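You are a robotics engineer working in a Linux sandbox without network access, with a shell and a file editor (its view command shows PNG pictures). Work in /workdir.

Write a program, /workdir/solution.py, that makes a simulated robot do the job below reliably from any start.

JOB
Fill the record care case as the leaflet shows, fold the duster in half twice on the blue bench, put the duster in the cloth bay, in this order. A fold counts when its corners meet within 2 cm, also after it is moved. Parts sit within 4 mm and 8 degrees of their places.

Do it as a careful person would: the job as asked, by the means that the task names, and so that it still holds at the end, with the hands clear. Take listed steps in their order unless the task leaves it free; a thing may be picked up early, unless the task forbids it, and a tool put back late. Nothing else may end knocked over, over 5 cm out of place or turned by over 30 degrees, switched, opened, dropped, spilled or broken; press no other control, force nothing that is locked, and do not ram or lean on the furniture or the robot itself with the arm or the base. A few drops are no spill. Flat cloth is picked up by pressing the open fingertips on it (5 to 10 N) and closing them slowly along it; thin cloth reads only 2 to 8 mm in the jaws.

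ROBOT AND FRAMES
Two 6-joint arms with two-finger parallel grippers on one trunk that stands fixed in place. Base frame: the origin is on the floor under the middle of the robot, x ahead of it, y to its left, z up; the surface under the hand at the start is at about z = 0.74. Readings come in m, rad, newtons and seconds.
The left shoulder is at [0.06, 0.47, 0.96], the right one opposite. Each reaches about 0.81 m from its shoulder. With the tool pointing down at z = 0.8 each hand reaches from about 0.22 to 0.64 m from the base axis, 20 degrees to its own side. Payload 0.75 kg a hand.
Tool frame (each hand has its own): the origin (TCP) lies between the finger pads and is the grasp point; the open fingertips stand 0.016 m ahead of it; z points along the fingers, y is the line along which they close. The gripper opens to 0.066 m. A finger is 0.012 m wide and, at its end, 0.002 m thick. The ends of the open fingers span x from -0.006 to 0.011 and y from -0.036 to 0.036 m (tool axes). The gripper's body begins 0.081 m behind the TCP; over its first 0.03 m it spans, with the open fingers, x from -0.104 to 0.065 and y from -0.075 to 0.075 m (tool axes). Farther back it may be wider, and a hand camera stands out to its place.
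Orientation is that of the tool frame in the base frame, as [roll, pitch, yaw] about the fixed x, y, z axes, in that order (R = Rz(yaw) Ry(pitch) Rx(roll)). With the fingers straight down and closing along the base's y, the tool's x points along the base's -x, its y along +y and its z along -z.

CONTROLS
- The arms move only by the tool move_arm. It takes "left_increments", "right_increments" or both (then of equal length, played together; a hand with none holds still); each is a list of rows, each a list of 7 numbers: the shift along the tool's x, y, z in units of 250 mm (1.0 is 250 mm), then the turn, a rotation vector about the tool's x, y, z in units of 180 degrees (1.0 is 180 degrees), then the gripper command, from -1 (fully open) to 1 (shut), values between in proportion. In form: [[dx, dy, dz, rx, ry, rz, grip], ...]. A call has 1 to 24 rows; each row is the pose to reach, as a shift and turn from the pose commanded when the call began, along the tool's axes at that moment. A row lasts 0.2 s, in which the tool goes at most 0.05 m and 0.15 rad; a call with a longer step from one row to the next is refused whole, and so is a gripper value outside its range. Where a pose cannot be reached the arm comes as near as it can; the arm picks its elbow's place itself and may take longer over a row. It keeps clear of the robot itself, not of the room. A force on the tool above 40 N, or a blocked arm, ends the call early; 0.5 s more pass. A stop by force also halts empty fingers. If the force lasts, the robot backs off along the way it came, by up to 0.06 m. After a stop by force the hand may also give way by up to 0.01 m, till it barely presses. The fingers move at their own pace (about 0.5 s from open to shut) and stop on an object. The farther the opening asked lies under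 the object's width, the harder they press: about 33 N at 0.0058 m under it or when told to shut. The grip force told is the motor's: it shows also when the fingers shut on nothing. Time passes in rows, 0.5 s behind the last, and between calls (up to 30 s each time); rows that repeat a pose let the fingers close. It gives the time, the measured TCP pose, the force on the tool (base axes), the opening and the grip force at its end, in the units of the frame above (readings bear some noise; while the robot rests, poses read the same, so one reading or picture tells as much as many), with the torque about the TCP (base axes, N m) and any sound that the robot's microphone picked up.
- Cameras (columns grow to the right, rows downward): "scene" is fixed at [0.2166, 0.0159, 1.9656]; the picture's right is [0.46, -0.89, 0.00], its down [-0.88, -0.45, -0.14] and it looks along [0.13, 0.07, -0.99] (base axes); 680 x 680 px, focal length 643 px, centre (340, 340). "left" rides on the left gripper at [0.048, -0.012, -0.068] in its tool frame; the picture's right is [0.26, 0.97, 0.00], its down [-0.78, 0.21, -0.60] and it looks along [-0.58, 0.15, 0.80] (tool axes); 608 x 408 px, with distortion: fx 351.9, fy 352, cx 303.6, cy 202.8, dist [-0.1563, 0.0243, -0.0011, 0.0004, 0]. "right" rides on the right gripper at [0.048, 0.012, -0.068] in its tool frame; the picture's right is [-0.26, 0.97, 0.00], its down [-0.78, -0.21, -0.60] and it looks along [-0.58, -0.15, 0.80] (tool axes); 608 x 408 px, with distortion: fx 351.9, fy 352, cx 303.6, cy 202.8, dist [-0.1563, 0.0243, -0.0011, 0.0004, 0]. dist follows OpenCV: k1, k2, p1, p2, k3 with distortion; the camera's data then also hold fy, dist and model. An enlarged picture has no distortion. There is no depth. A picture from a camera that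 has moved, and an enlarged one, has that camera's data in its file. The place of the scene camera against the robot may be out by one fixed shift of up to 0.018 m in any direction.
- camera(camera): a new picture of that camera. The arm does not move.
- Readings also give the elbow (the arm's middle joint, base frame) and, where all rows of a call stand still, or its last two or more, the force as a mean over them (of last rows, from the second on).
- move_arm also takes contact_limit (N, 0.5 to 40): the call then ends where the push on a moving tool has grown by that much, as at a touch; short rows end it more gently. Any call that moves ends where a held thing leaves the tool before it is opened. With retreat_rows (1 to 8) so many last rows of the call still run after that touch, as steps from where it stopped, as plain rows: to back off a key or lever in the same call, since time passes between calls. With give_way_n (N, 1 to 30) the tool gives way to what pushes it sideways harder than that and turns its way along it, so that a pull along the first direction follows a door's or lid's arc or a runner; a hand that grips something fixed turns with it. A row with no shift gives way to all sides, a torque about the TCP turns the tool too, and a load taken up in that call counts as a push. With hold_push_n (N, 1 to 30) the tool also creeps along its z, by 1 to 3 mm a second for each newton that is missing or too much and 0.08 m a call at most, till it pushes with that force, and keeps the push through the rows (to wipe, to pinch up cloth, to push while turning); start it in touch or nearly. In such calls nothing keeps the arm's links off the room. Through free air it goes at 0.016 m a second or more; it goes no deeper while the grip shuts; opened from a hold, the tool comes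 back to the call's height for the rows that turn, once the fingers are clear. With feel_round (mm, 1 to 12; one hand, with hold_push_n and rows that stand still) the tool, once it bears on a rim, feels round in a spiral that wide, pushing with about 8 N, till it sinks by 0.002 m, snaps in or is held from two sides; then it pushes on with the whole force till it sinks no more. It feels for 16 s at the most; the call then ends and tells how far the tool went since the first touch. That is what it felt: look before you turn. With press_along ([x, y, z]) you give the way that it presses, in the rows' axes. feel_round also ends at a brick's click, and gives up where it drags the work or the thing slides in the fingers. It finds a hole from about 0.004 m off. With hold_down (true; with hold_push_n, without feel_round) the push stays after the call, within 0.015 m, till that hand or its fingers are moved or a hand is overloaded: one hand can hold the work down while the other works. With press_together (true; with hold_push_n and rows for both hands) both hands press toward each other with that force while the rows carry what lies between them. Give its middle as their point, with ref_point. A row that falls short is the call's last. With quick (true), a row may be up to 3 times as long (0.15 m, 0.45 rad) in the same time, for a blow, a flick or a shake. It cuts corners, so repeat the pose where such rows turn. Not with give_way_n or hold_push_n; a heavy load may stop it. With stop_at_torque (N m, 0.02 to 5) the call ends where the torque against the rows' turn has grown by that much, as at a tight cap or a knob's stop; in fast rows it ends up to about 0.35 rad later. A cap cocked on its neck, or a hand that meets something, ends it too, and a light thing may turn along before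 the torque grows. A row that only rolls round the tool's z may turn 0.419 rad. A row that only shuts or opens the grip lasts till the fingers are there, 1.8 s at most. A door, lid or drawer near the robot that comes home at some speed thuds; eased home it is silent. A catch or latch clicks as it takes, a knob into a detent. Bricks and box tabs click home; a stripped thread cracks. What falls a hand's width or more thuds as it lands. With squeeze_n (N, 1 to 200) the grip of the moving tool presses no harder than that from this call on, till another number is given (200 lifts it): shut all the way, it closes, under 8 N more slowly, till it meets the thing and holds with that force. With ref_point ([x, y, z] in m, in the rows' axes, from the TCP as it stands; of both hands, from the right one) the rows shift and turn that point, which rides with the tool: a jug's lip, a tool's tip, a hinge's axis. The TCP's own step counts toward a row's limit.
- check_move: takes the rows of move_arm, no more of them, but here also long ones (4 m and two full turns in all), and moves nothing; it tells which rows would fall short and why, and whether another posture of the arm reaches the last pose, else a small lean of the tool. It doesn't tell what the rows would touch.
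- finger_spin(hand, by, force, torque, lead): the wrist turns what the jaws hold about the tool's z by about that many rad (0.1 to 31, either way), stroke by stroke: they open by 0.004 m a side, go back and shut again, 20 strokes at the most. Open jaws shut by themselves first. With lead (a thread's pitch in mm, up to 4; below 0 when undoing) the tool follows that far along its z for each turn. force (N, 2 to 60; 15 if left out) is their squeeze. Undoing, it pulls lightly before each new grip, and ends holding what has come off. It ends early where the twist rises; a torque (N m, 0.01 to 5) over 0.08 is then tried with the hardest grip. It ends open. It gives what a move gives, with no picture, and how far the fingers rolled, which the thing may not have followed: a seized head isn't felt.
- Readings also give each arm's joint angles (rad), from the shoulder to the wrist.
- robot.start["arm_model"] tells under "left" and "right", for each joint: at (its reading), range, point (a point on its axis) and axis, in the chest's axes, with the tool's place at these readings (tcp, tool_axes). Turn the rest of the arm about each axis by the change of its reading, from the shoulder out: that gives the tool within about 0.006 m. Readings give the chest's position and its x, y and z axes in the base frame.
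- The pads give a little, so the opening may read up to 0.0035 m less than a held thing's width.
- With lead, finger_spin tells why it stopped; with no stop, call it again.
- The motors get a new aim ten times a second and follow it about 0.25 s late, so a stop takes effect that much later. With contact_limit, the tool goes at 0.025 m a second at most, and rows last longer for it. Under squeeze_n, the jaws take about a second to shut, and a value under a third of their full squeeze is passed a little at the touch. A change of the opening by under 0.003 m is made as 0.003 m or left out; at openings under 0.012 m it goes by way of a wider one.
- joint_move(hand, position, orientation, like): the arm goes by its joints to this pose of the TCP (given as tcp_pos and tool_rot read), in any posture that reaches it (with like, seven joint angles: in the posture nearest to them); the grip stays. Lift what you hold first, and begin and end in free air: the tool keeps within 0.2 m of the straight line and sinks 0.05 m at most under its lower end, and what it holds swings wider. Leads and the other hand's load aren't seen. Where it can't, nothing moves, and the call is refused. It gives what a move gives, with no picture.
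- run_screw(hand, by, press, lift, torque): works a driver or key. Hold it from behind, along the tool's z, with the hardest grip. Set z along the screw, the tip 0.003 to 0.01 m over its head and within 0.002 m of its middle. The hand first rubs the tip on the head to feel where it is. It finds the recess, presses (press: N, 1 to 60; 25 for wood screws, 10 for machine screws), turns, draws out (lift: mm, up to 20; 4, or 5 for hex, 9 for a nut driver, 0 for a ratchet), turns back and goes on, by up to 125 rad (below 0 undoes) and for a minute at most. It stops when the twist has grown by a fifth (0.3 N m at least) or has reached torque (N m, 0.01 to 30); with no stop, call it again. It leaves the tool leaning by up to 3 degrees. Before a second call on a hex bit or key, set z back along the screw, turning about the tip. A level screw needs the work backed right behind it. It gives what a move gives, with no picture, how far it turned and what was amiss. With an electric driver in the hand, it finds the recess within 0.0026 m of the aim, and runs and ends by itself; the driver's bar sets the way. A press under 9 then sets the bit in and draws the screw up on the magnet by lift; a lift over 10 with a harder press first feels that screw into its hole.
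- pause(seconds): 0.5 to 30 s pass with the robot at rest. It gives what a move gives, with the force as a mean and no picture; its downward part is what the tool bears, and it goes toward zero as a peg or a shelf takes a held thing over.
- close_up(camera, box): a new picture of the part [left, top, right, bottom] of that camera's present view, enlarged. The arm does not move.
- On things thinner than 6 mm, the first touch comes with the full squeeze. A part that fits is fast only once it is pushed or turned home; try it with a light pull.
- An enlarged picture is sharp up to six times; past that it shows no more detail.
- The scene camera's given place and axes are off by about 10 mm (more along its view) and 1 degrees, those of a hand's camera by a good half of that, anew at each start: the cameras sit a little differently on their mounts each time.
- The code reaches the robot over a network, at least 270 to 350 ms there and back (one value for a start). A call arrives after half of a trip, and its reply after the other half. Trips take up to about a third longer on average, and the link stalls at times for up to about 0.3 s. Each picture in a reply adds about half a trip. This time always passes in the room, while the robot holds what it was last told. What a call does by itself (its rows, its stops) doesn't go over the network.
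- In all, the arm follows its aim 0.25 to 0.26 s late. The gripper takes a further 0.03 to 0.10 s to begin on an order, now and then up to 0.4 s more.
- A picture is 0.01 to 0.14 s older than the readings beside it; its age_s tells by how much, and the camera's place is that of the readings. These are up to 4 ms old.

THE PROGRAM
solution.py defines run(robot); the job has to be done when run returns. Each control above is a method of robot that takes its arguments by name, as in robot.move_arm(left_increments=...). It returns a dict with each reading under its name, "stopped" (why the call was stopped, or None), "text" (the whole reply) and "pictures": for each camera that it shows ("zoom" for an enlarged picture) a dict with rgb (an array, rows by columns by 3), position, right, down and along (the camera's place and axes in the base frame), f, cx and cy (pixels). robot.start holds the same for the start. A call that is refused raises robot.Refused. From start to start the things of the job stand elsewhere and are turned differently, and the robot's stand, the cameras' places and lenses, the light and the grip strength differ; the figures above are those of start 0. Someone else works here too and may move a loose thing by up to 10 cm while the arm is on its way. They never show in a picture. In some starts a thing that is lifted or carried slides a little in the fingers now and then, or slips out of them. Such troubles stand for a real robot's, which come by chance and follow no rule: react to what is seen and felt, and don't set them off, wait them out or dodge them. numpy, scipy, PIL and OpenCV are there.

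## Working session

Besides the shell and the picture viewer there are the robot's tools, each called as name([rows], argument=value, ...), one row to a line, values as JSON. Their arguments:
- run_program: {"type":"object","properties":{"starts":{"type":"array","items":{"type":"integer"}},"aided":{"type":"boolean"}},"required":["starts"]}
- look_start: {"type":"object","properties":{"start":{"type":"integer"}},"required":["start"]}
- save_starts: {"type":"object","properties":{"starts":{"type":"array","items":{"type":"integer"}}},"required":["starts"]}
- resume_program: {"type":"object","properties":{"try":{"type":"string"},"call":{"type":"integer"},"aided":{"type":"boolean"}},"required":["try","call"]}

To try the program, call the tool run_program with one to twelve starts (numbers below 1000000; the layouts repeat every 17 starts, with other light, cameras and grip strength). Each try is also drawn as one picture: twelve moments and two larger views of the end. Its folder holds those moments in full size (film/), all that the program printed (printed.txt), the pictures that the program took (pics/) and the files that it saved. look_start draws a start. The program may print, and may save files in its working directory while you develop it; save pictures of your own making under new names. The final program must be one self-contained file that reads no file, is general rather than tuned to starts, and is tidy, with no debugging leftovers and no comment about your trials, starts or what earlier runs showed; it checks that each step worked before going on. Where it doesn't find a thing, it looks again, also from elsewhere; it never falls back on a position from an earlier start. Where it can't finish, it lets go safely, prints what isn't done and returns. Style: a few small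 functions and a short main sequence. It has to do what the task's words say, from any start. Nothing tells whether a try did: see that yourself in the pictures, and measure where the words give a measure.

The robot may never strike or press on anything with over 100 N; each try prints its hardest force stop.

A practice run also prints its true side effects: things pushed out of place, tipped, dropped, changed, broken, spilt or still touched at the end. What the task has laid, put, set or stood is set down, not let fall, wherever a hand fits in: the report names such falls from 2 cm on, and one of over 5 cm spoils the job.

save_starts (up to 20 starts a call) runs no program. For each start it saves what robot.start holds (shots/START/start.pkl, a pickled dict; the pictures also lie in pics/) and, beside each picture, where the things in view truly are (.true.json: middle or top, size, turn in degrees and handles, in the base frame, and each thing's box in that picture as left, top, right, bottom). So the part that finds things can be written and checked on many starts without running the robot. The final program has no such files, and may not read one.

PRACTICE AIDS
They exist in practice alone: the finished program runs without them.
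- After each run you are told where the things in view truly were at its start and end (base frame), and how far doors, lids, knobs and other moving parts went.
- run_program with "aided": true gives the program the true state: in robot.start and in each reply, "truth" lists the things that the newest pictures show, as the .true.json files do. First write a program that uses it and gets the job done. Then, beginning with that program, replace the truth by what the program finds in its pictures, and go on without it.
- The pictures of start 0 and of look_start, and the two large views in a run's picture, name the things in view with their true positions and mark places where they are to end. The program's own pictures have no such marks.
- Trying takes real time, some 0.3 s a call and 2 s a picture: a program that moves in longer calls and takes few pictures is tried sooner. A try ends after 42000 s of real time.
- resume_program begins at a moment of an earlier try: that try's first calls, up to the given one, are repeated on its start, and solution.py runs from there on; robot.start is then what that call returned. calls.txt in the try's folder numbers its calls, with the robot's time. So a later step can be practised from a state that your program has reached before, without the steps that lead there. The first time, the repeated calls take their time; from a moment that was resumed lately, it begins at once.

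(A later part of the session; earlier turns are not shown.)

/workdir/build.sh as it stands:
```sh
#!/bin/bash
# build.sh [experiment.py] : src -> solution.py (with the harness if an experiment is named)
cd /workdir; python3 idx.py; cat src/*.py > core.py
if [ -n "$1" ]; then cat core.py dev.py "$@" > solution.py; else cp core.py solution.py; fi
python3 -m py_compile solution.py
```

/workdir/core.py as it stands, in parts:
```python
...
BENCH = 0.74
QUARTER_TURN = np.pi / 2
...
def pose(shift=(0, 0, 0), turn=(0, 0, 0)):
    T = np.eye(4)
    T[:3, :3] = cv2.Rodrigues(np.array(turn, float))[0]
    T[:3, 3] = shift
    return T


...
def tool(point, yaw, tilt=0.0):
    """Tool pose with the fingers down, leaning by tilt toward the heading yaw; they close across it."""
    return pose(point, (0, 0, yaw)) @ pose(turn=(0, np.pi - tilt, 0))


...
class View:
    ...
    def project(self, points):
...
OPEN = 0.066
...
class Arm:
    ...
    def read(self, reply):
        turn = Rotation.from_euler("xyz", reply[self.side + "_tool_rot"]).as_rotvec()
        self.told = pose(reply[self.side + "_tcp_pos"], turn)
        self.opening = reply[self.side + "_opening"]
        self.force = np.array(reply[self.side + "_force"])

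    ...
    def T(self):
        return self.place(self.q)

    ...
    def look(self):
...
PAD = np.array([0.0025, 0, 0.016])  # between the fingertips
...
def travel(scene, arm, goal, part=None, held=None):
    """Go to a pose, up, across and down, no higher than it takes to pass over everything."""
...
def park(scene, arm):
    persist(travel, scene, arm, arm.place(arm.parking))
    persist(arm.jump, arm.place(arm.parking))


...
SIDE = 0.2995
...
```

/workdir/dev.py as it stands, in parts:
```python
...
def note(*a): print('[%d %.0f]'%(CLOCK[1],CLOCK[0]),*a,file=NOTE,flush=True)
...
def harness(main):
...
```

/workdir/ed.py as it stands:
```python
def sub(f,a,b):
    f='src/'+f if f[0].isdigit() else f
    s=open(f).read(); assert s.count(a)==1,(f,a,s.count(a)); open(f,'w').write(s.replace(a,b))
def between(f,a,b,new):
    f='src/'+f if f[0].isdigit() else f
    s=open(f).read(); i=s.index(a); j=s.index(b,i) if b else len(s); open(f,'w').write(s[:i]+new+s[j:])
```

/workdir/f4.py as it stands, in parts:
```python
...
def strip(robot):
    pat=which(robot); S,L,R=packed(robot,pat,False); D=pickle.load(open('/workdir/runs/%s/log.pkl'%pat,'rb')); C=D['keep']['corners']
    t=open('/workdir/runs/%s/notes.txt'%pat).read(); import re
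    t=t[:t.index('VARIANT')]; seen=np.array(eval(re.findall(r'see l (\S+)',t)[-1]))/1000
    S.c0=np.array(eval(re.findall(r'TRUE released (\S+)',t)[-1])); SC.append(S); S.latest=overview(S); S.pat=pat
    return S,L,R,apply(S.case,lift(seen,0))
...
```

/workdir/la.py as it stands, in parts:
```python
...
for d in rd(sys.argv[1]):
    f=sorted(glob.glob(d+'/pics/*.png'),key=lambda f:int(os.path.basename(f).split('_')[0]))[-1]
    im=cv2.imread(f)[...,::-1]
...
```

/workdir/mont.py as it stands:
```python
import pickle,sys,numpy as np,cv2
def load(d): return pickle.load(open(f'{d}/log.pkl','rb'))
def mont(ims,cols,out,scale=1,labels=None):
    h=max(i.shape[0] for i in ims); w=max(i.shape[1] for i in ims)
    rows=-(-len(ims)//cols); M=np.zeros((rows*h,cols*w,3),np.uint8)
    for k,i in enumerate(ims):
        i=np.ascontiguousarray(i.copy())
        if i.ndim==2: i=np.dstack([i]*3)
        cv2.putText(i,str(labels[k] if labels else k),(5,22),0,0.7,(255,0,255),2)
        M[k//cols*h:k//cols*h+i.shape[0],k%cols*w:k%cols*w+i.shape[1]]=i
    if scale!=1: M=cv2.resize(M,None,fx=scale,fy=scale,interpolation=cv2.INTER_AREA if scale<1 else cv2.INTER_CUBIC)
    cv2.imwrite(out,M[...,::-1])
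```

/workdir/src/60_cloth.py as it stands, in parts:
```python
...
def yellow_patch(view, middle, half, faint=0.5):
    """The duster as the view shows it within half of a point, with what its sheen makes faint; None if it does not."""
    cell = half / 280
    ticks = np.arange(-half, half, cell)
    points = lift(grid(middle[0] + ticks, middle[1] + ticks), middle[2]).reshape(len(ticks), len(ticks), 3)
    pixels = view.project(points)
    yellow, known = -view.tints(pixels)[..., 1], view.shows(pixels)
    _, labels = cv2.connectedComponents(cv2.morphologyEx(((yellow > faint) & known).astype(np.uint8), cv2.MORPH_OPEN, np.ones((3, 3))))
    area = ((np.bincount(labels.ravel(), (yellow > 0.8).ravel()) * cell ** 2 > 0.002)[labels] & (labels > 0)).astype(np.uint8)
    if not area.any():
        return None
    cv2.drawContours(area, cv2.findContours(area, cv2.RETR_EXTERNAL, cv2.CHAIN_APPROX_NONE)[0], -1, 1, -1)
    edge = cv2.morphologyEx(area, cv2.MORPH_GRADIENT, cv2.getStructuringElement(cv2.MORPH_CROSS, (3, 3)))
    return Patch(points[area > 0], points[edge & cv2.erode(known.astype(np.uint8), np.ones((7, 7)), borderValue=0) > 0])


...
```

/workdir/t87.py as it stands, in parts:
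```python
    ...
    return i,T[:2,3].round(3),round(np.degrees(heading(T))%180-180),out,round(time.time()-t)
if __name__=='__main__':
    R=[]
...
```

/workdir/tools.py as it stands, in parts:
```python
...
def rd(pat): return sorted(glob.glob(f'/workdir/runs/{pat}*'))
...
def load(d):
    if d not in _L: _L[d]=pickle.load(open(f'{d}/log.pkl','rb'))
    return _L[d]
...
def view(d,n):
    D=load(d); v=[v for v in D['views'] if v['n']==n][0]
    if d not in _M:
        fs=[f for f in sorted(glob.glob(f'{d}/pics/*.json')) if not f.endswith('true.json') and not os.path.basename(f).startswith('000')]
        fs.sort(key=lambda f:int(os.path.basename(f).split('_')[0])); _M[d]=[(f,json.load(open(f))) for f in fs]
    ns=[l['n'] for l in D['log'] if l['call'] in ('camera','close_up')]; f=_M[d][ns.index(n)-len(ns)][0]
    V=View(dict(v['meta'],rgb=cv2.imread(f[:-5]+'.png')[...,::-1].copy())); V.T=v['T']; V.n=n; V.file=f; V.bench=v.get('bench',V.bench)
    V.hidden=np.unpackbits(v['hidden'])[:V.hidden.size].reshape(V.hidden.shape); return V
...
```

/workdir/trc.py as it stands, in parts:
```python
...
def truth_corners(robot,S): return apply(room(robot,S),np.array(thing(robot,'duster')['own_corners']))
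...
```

View /workdir/v/a.png

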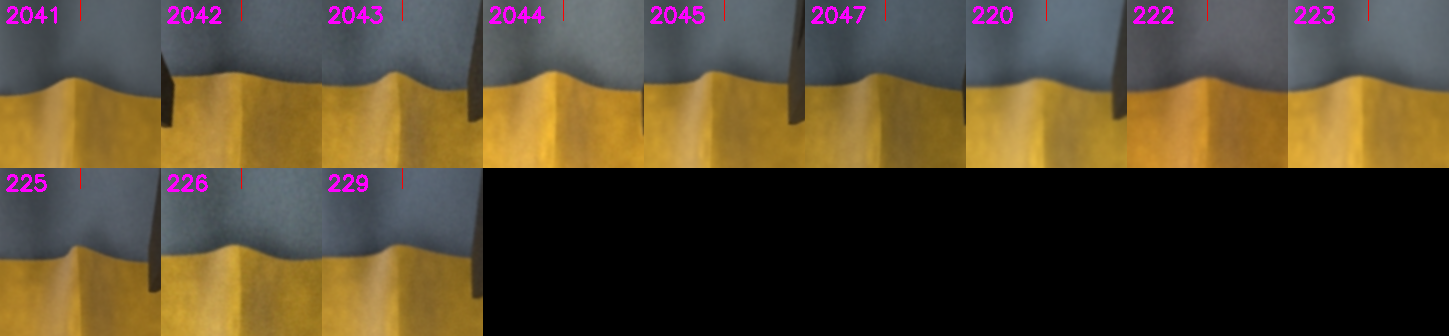

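```bash
cd /workdir && python3 - <<'E'
from ed import *
sub('src/60_cloth.py','* cell ** 2 > 0.002)','* cell ** 2 > min(0.002, 0.1 * half ** 2))')
E
for s in 2041 223 2042 222; do grep -E "PEEK|pressed|released" runs/179_start$s/notes.txt | sed -n 5,10p | cut -c1-190; echo; done; cat f4.py; cat idx.py; grep -n -A12 "^def resumed" tr.py | cut -c1-220
```

```text
[365 923] pressed [('r', '[1,1,3]', 'roll', np.float64(0.001), 'lean', 0.63, 22.0), ('l', '[2,1,2]', 'roll', np.float64(-0.007), 'lean', -0.25, 29.0)]
[374 933] PEEK held [('r', 40.1, 28), ('l', 34.2, 33)] far [170,373] [3,-3] near [-107,370] [1,2] 0.757
[379 938] PEEK wave [('r', 40.7, -2), ('l', 37.0, -1)] far [172,371] [2,-3] near [-109,369] [0,2] 0.759
[384 950] pressed [('r', '[2,1,3]', 'roll', np.float64(0.001), 'lean', 0.64, 25.0), ('l', '[1,0,2]', 'roll', np.float64(-0.003), 'lean', -0.25, 28.0)]
[392 959] PEEK shut [('r', 3.4, -2), ('l', 1.7, -1)] far [163,374] [4,-5] near [-98,368] [-2,0] 0.765
[404 989] TRUE released [[165,373,2],[-100,366,2],[-103,367,1],[169,369,1]] d [265 268   6   3 269 272] top 0.767

[355 869] pressed [('r', '[2,1,2]', 'roll', np.float64(-0.003), 'lean', 0.54, 26.0), ('l', '[1,0,1]', 'roll', np.float64(-0.001), 'lean', -0.25, 26.0)]
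[362 876] PEEK held [('r', 39.8, 25), ('l', 35.7, 29)] far [168,374] [3,-3] near [-109,372] [0,0] 0.757
[367 880] PEEK wave [('r', 40.5, -4), ('l', 36.7, -1)] far [170,372] [3,-2] near [-110,371] [0,0] 0.759
[372 892] pressed [('r', '[3,1,2]', 'roll', np.float64(-0.002), 'lean', 0.56, 23.0), ('l', '[1,0,1]', 'roll', np.float64(-0.002), 'lean', -0.26, 24.0)]
[380 897] PEEK shut [('r', 2.0, -2), ('l', 2.0, -2)] far [163,372] [2,-2] near [-95,373] [-5,-1] 0.77
[392 930] TRUE released [[163,372,2],[-97,372,2],[-101,372,1],[165,370,1]] d [260 264   3   4 262 266] top 0.769

[356 893] pressed [('r', '[3,0,2]', 'roll', np.float64(0.004), 'lean', 0.55, 25.0), ('l', '[1,-1,0]', 'roll', np.float64(-0.001), 'lean', -0.25, 23.0)]
[364 901] PEEK held [('r', 38.9, 28), ('l', 35.2, 30)] far [168,372] [-2,-1] near [-110,374] [-3,-1] 0.756
[369 905] PEEK wave [('r', 40.7, -2), ('l', 36.6, -8)] far [168,367] [-1,0] near [-112,378] [-3,-1] 0.758
[374 917] pressed [('r', '[3,0,2]', 'roll', np.float64(0.003), 'lean', 0.57, 25.0), ('l', '[1,-1,0]', 'roll', np.float64(-0.003), 'lean', -0.26, 27.0)]
[382 926] PEEK shut [('r', 2.2, 1), ('l', 4.1, -1)] far [157,358] [-1,-1] near [-104,380] [-2,0] 0.764
[398 974] TRUE released [[-129,361,1],[-130,393,2],[-133,393,1],[-132,354,1]] d [32 32  8  3 39 39] top 0.758

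[324 799] pressed [('r', '[1,1,3]', 'roll', np.float64(0.001), 'lean', 0.6, 26.0), ('l', '[0,0,2]', 'roll', np.float64(-0.0), 'lean', -0.25, 32.0)]
[333 808] PEEK held [('r', 39.6, 25), ('l', 34.2, 35)] far [176,368] [2,-1] near [-102,365] [0,2] 0.758
[338 813] PEEK wave [('r', 39.4, -1), ('l', 37.0, -7)] far [178,366] [1,-1] near [-102,365] [0,2] 0.759
[343 824] pressed [('r', '[0,0,3]', 'roll', np.float64(0.001), 'lean', 0.62, 24.0), ('l', '[0,0,2]', 'roll', np.float64(0.0), 'lean', -0.25, 27.0)]
[351 834] PEEK shut [('r', 3.6, 0), ('l', 3.2, -1)] far [169,364] [2,-1] near [-91,367] [-1,1] 0.765
[367 877] TRUE released [[-125,382,1],[-126,381,4],[-127,382,2],[-126,382,1]] d [3 2 1 2 3 1] top 0.753

# stage-2 experiments, resumed at the wave or before it
def strip(robot):
    pat=which(robot); S,L,R=packed(robot,pat,False); D=pickle.load(open('/workdir/runs/%s/log.pkl'%pat,'rb')); C=D['keep']['corners']
    t=open('/workdir/runs/%s/notes.txt'%pat).read(); import re
    t=t[:t.index('VARIANT')]; seen=np.array(eval(re.findall(r'see l (\S+)',t)[-1]))/1000
    S.c0=np.array(eval(re.findall(r'TRUE released (\S+)',t)[-1])); SC.append(S); S.latest=overview(S); S.pat=pat
    return S,L,R,apply(S.case,lift(seen,0))
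def state(S,L,R,label):
    L.look(); c=apply(inv(S.case),truth_corners(S.robot,S))*1000; d=(c-S.c0)[:,0]; t=present_touch(L,1.57)
    note('ST %s o %.1f/%.1f top %.0f+%.0f bot %.0f+%.0f h%.0f tip x %.1f z %.1f F %.0f'%(label,R.opening*1000,L.opening*1000,-d[0],d[1],-d[3],d[2],thing(S.robot,'duster')['top_z']*1000-740,apply(inv(S.case),t[:3])[0]*1000-S.c0[:,0].mean(),(t[2]-BENCH)*1000,L.force[2]))
def crest(L,touch,far):
    view,frame,cell=L.look(),flat(*touch[:4]),0.00025
    outs,asides=np.arange(0,0.016,cell),np.arange(-0.011,0.011,cell)
    points=apply(frame,lift(grid(outs,asides),0.018)).reshape(len(outs),len(asides),3)
    juts=cell*(view.tints(view.project(points))[...,1]<-0.45).sum(0)
    a=np.average(asides,weights=np.maximum(juts-juts.max()+0.001,0))
    return np.r_[apply(frame,(max(juts.max()-0.011,-0.003),a-far,0)),touch[3:]]
def hang(S,L,R):
    carry({a:[present_touch(a,1.57)+(0,0,0.15,0,0,0)] for a in (R,L)}); L.look(); S.robot.camera(camera='scene')
    c=truth_corners(S.robot,S)*1000; h={a:present_touch(a,1.57)[:3]*1000 for a in (L,R)}
    u=unit(h[L]-h[R]); s=(c-h[R])@u; d=np.linalg.norm(c-h[R]-s[:,None]*u,axis=1); P=np.c_[s,d]
    note('HANG',str(P.round().astype(int).tolist()).replace(' ',''),'spread %d'%np.linalg.norm(P[:,None]-P,axis=-1).max(),'o %.1f/%.1f'%(R.opening*1000,L.opening*1000))
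duster_moved=lambda S: False
def second(S,L,R,corners,w=0.028,F=20,far=0.0003,inset=0,z=0,steps=10,track=False,lean=None,up=False):
    t=line_ends(S,L,R,corners,SECOND_FOLD,TWO_LAYERS[1]); t[L]=crest(L,t[L],far)+(0,-inset,z,0,0,0); W=np.array([0.028,w])
    if lean is not None: t[L][4]=lean
    state(S,L,R,'wave'); aims=press(S,t,W,(22,F)); state(S,L,R,'down')
    for k in np.r_[1:steps+1,steps]:
        set_jaws(aims,W*(1-k/steps))
        if track: state(S,L,R,str(k))
    if not track: state(S,L,R,'shut')
    carry({a:[present_touch(a,1.57)+(0,0,0.01,0,0,0)] for a in t},0.004); state(S,L,R,'END')
    if up: hang(S,L,R)
# index of resumable moments -> run holding the calibration
import pickle,glob,os,numpy as np,sys
f='/workdir/cache/index.pkl'; I=pickle.load(open(f,'rb')) if os.path.exists(f) else {'done':set()}
for d in sorted(glob.glob('/workdir/runs/*')):
    n=os.path.basename(d)
    if n in I['done'] or int(n[:3])<34 or not os.path.exists(d+'/log.pkl'): continue
    D=pickle.load(open(d+'/log.pkl','rb')); I['done'].add(n); src=D['keep'].get('resumed',n)
    for l in D['log']:
        r=l['r']
        if 'left_tcp_pos' in r and 'right_tcp_pos' in r: I.setdefault((round(r['clock'],2),tuple(np.round(r['left_tcp_pos'],4)),tuple(np.round(r['right_tcp_pos'],4))),src)
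pickle.dump(I,open(f,'wb'))
```

```bash
cd /workdir && python3 idx.py && cat > e86.py <<'E'

def side_look(S,L,point,label=''):
    L.grip=OPEN; T=tool(point+(0,0.045,0.018),-QUARTER_TURN,0.6)@pose(-PAD); travel(S,L,T); v=L.look()
    p=v.project(point+(0,0,0.008)); w=0.045*352/np.linalg.norm(point-v.T[:3,3])*1.15
    box=np.clip(np.r_[p-(w,w*0.67),p+(w,w*0.67)],0,[608,408,608,408]).round().astype(int).tolist(); S.robot.close_up(camera='left',box=box); note('SIDE',label,box)
def main(robot):
    S,L,R,corners=strip(robot); park(S,R)
    c=truth_corners(robot,S); side_look(S,L,np.r_[c[:2,:2].mean(0),BENCH])
run=harness(main)
E
./build.sh tr.py trc.py f4.py e86.py
```

```text
(no output)
```

resume_program(try="179_start2041", call=375, aided=true)

```text
start 2041: the program ran to its end; ended at 954 s after 9 calls; force stops 0; side effects: none; picture: runs/180_start2041/film.png
truly, at the start (base frame, m): wash bottle middle [0.651, -0.145, 0.788], turned -109.0 degrees; stylus fluid bottle middle [0.596, -0.24, 0.771], turned -86.0 degrees; stylus brush middle [0.539, -0.373, 0.761], turned -102.0 degrees; record weight middle [0.619, -0.073, 0.762], turned -94.0 degrees; single adapter middle [0.542, -0.129, 0.754], turned -108.0 degrees; bubble level middle [0.643, -0.209, 0.753], turned -93.0 degrees; record brush middle [0.581, 0.018, 0.755], turned -45.0 degrees; spare stylus pod middle [0.547, -0.258, 0.756], turned -78.0 degrees; duster middle [0.47, 0.271, 0.742], its own corners [[0.301, 0.39, 0.741], [0.341, 0.115, 0.741], [0.637, 0.146, 0.741], [0.594, 0.438, 0.741]], 98% lying open; blue bench top [0.625, 0.1, 0.74], turned -90.0 degrees; cloth bay top [0.4, -0.071, 0.746], turned -90.0 degrees; record care case middle [0.4, -0.155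, 0.755], turned -90.0 degrees
truly, at the end (base frame, m): wash bottle middle [0.467, -0.2, 0.794], turned -154.0 degrees; stylus fluid bottle middle [0.467, -0.256, 0.777], turned -101.0 degrees; stylus brush middle [0.466, -0.308, 0.767], turned 16.0 degrees; record weight middle [0.401, -0.204, 0.768], turned -108.0 degrees; single adapter middle [0.4, -0.264, 0.76], turned -47.0 degrees; bubble level middle [0.401, -0.313, 0.759], turned 148.0 degrees; record brush middle [0.335, -0.225, 0.761], turned -90.0 degrees; spare stylus pod middle [0.335, -0.308, 0.762], turned -1.0 degrees; duster middle [0.432, 0.144, 0.742], its own corners [[0.572, 0.216, 0.742], [0.291, 0.214, 0.742], [0.291, 0.216, 0.741], [0.574, 0.213, 0.741]], 50% lying open; blue bench top [0.625, 0.1, 0.74], turned -90.0 degrees; cloth bay top [0.4, -0.071, 0.746], turned -90.0 degrees; record care case middle [0.4, -0.155, 0.755], turned -90.0 degrees; leaflet middle [0.796, -0.077, 0.873], turned -91.0 degrees
```

resume_program(try="179_start2041", call=403, aided=true)

```text
start 2041: the program ran to its end; ended at 1002 s after 8 calls; force stops 0; side effects: none; picture: runs/181_start2041/film.png
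truly, at the start (base frame, m): wash bottle middle [0.651, -0.145, 0.788], turned -109.0 degrees; stylus fluid bottle middle [0.596, -0.24, 0.771], turned -86.0 degrees; stylus brush middle [0.539, -0.373, 0.761], turned -102.0 degrees; record weight middle [0.619, -0.073, 0.762], turned -94.0 degrees; single adapter middle [0.542, -0.129, 0.754], turned -108.0 degrees; bubble level middle [0.643, -0.209, 0.753], turned -93.0 degrees; record brush middle [0.581, 0.018, 0.755], turned -45.0 degrees; spare stylus pod middle [0.547, -0.258, 0.756], turned -78.0 degrees; duster middle [0.47, 0.271, 0.742], its own corners [[0.301, 0.39, 0.741], [0.341, 0.115, 0.741], [0.637, 0.146, 0.741], [0.594, 0.438, 0.741]], 98% lying open; blue bench top [0.625, 0.1, 0.74], turned -90.0 degrees; cloth bay top [0.4, -0.071, 0.746], turned -90.0 degrees; record care case middle [0.4, -0.155, 0.755], turned -90.0 degrees
truly, at the end (base frame, m): wash bottle middle [0.467, -0.2, 0.794], turned -154.0 degrees; stylus fluid bottle middle [0.467, -0.256, 0.777], turned -101.0 degrees; stylus brush middle [0.466, -0.308, 0.767], turned 16.0 degrees; record weight middle [0.401, -0.204, 0.768], turned -108.0 degrees; single adapter middle [0.4, -0.264, 0.76], turned -47.0 degrees; bubble level middle [0.401, -0.313, 0.759], turned 148.0 degrees; record brush middle [0.335, -0.225, 0.761], turned -90.0 degrees; spare stylus pod middle [0.335, -0.308, 0.762], turned -1.0 degrees; duster middle [0.434, 0.144, 0.742], its own corners [[0.565, 0.218, 0.742], [0.3, 0.211, 0.742], [0.297, 0.212, 0.741], [0.569, 0.214, 0.741]], 47% lying open; blue bench top [0.625, 0.1, 0.74], turned -90.0 degrees; cloth bay top [0.4, -0.071, 0.746], turned -90.0 degrees
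```

resume_program(try="179_start223", call=363, aided=true)

```text
start 223: the program ran to its end; ended at 897 s after 9 calls; force stops 0; side effects: none; picture: runs/182_start223/film.png
truly, at the start (base frame, m): wash bottle middle [0.595, -0.103, 0.788], turned -98.0 degrees; stylus fluid bottle middle [0.651, -0.128, 0.771], turned -69.0 degrees; stylus brush middle [0.581, -0.349, 0.761], turned -61.0 degrees; record weight middle [0.64, -0.028, 0.762], turned -97.0 degrees; single adapter middle [0.561, -0.18, 0.754], turned -74.0 degrees; bubble level middle [0.638, -0.187, 0.753], turned -108.0 degrees; record brush middle [0.568, 0.007, 0.755], turned -88.0 degrees; spare stylus pod middle [0.586, -0.261, 0.756], turned -70.0 degrees; duster middle [0.47, 0.271, 0.742], its own corners [[0.301, 0.39, 0.741], [0.341, 0.115, 0.741], [0.637, 0.146, 0.741], [0.594, 0.438, 0.741]], 98% lying open; blue bench top [0.625, 0.1, 0.74], turned -90.0 degrees; cloth bay top [0.4, -0.071, 0.746], turned -90.0 degrees; record care case middle [0.4, -0.155, 0.755], turned -90.0 degrees
truly, at the end (base frame, m): wash bottle middle [0.464, -0.202, 0.794], turned -98.0 degrees; stylus fluid bottle middle [0.464, -0.256, 0.777], turned -130.0 degrees; stylus brush middle [0.465, -0.309, 0.767], turned 58.0 degrees; record weight middle [0.399, -0.204, 0.768], turned -98.0 degrees; single adapter middle [0.398, -0.264, 0.76], turned -15.0 degrees; bubble level middle [0.399, -0.313, 0.759], turned 134.0 degrees; record brush middle [0.333, -0.224, 0.761], turned -90.0 degrees; spare stylus pod middle [0.332, -0.309, 0.762], turned 0.0 degrees; duster middle [0.429, 0.146, 0.742], its own corners [[0.569, 0.217, 0.742], [0.289, 0.216, 0.742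], [0.289, 0.216, 0.741], [0.572, 0.215, 0.741]], 50% lying open; blue bench top [0.625, 0.1, 0.74], turned -90.0 degrees; record care case middle [0.399, -0.155, 0.755], turned -90.0 degrees; leaflet middle [0.839, -0.041, 0.873], turned -78.0 degrees
```

resume_program(try="179_start222", call=334, aided=true)

```text
start 222: the program ran to its end; ended at 829 s after 9 calls; force stops 0; side effects: none; picture: runs/183_start222/film.png
truly, at the start (base frame, m): wash bottle middle [0.651, -0.145, 0.788], turned -109.0 degrees; stylus fluid bottle middle [0.596, -0.24, 0.771], turned -86.0 degrees; stylus brush middle [0.539, -0.373, 0.761], turned -102.0 degrees; record weight middle [0.619, -0.073, 0.762], turned -94.0 degrees; single adapter middle [0.542, -0.129, 0.754], turned -108.0 degrees; bubble level middle [0.643, -0.209, 0.753], turned -93.0 degrees; record brush middle [0.581, 0.018, 0.755], turned -45.0 degrees; spare stylus pod middle [0.547, -0.258, 0.756], turned -78.0 degrees; duster middle [0.47, 0.271, 0.742], its own corners [[0.301, 0.39, 0.741], [0.341, 0.115, 0.741], [0.637, 0.146, 0.741], [0.594, 0.438, 0.741]], 98% lying open; blue bench top [0.625, 0.1, 0.74], turned -90.0 degrees; cloth bay top [0.4, -0.071, 0.746], turned -90.0 degrees; record care case middle [0.4, -0.155, 0.755], turned -90.0 degrees
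truly, at the end (base frame, m): wash bottle middle [0.466, -0.201, 0.794], turned -139.0 degrees; stylus fluid bottle middle [0.467, -0.256, 0.777], turned -102.0 degrees; stylus brush middle [0.466, -0.309, 0.767], turned 28.0 degrees; record weight middle [0.401, -0.204, 0.768], turned -64.0 degrees; single adapter middle [0.4, -0.264, 0.76], turned -48.0 degrees; bubble level middle [0.4, -0.312, 0.759], turned 153.0 degrees; record brush middle [0.334, -0.225, 0.761], turned -90.0 degrees; spare stylus pod middle [0.334, -0.308, 0.762], turned 0.0 degrees; duster middle [0.438, 0.141, 0.742], its own corners [[0.578, 0.211, 0.742], [0.298, 0.21, 0.741], [0.298, 0.212, 0.741], [0.579, 0.21, 0.741]], 49% lying open; blue bench top [0.625, 0.1, 0.74], turned -90.0 degrees; record care case middle [0.4, -0.155, 0.755], turned -90.0 degrees; leaflet middle [0.796, -0.077, 0.873], turned -91.0 degrees
```

```bash
cd /workdir && cat > sv.py <<'E'
# sv.py cols width RUN... : the side views
import sys,re
from tools import *
ims=[];lab=[]; W=int(sys.argv[2])
for d in sum([rd(p) for p in sys.argv[3:]],[]):
    for n,l in re.findall(r"\[(\d+) \d+\] SIDE (\w*)",open(d+'/notes.txt').read()):
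        im=view(d,int(n)).rgb; im=np.clip(255*(im/np.quantile(im,0.99))**0.7,0,255).astype(np.uint8); h=im.shape[0]; im=im[h//8:h-h//8]
        ims.append(cv2.resize(im,(W,W//2),interpolation=cv2.INTER_AREA)); lab.append(d.split('/')[-1].replace('start','')+l)
mont(ims,int(sys.argv[1]),'v/a.png',labels=lab,scale=1)
E
python3 sv.py 2 700 180 181 182 183
```

```text
Traceback (most recent call last):
  File "/workdir/sv.py", line 7, in <module>
    im=view(d,int(n)).rgb; im=np.clip(255*(im/np.quantile(im,0.99))**0.7,0,255).astype(np.uint8); h=im.shape[0]; im=im[h//8:h-h//8]
       ~~~~^^^^^^^^^^
  File "/workdir/tools.py", line 12, in view
    D=load(d); v=[v for v in D['views'] if v['n']==n][0]
                 ~~~~~~~~~~~~~~~~~~~~~~~~~~~~~~~~~~~~^^^
IndexError: list index out of range
```

View /workdir/v/a.png

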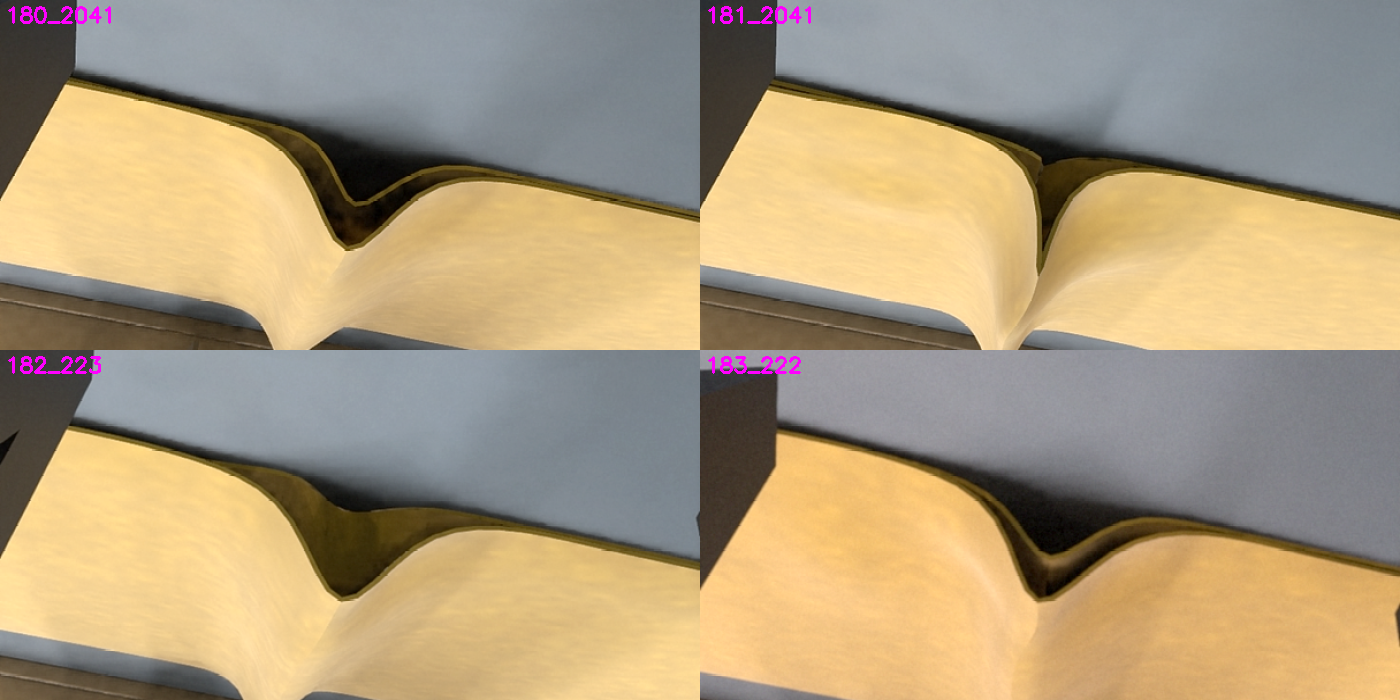

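```bash
cd /workdir; cat > sv.py <<'E'
# sv.py cols width RUN... : the side views
import sys,re
from tools import *
def pic(d,n):
    D=load(d); ns=[l['n'] for l in D['log'] if l['call'] in ('camera','close_up')]
    fs=sorted([f for f in glob.glob(d+'/pics/*.png') if not os.path.basename(f).startswith('000')],key=lambda f:int(os.path.basename(f).split('_')[0]))
    return cv2.imread(fs[ns.index(n)-len(ns)])[...,::-1]
if __name__=='__main__':
  ims=[];lab=[]; W=int(sys.argv[2])
  for d in sum([rd(p) for p in sys.argv[3:]],[]):
    for n,l in re.findall(r"\[(\d+) \d+\] SIDE (\w*)",open(d+'/notes.txt').read()):
        im=pic(d,int(n)); im=np.clip(255*(im/np.quantile(im,0.99))**0.8,0,255).astype(np.uint8); h=im.shape[0]; im=im[h//8:h-h//8]
        ims.append(cv2.resize(im,(W,W//2),interpolation=cv2.INTER_AREA)); lab.append(d.split('/')[-1].replace('start','')+l)
  mont(ims,int(sys.argv[1]),'v/a.png',labels=lab,scale=1)
E
python3 sv.py 2 700 180 181 182 183
```

```text
(no output)
```

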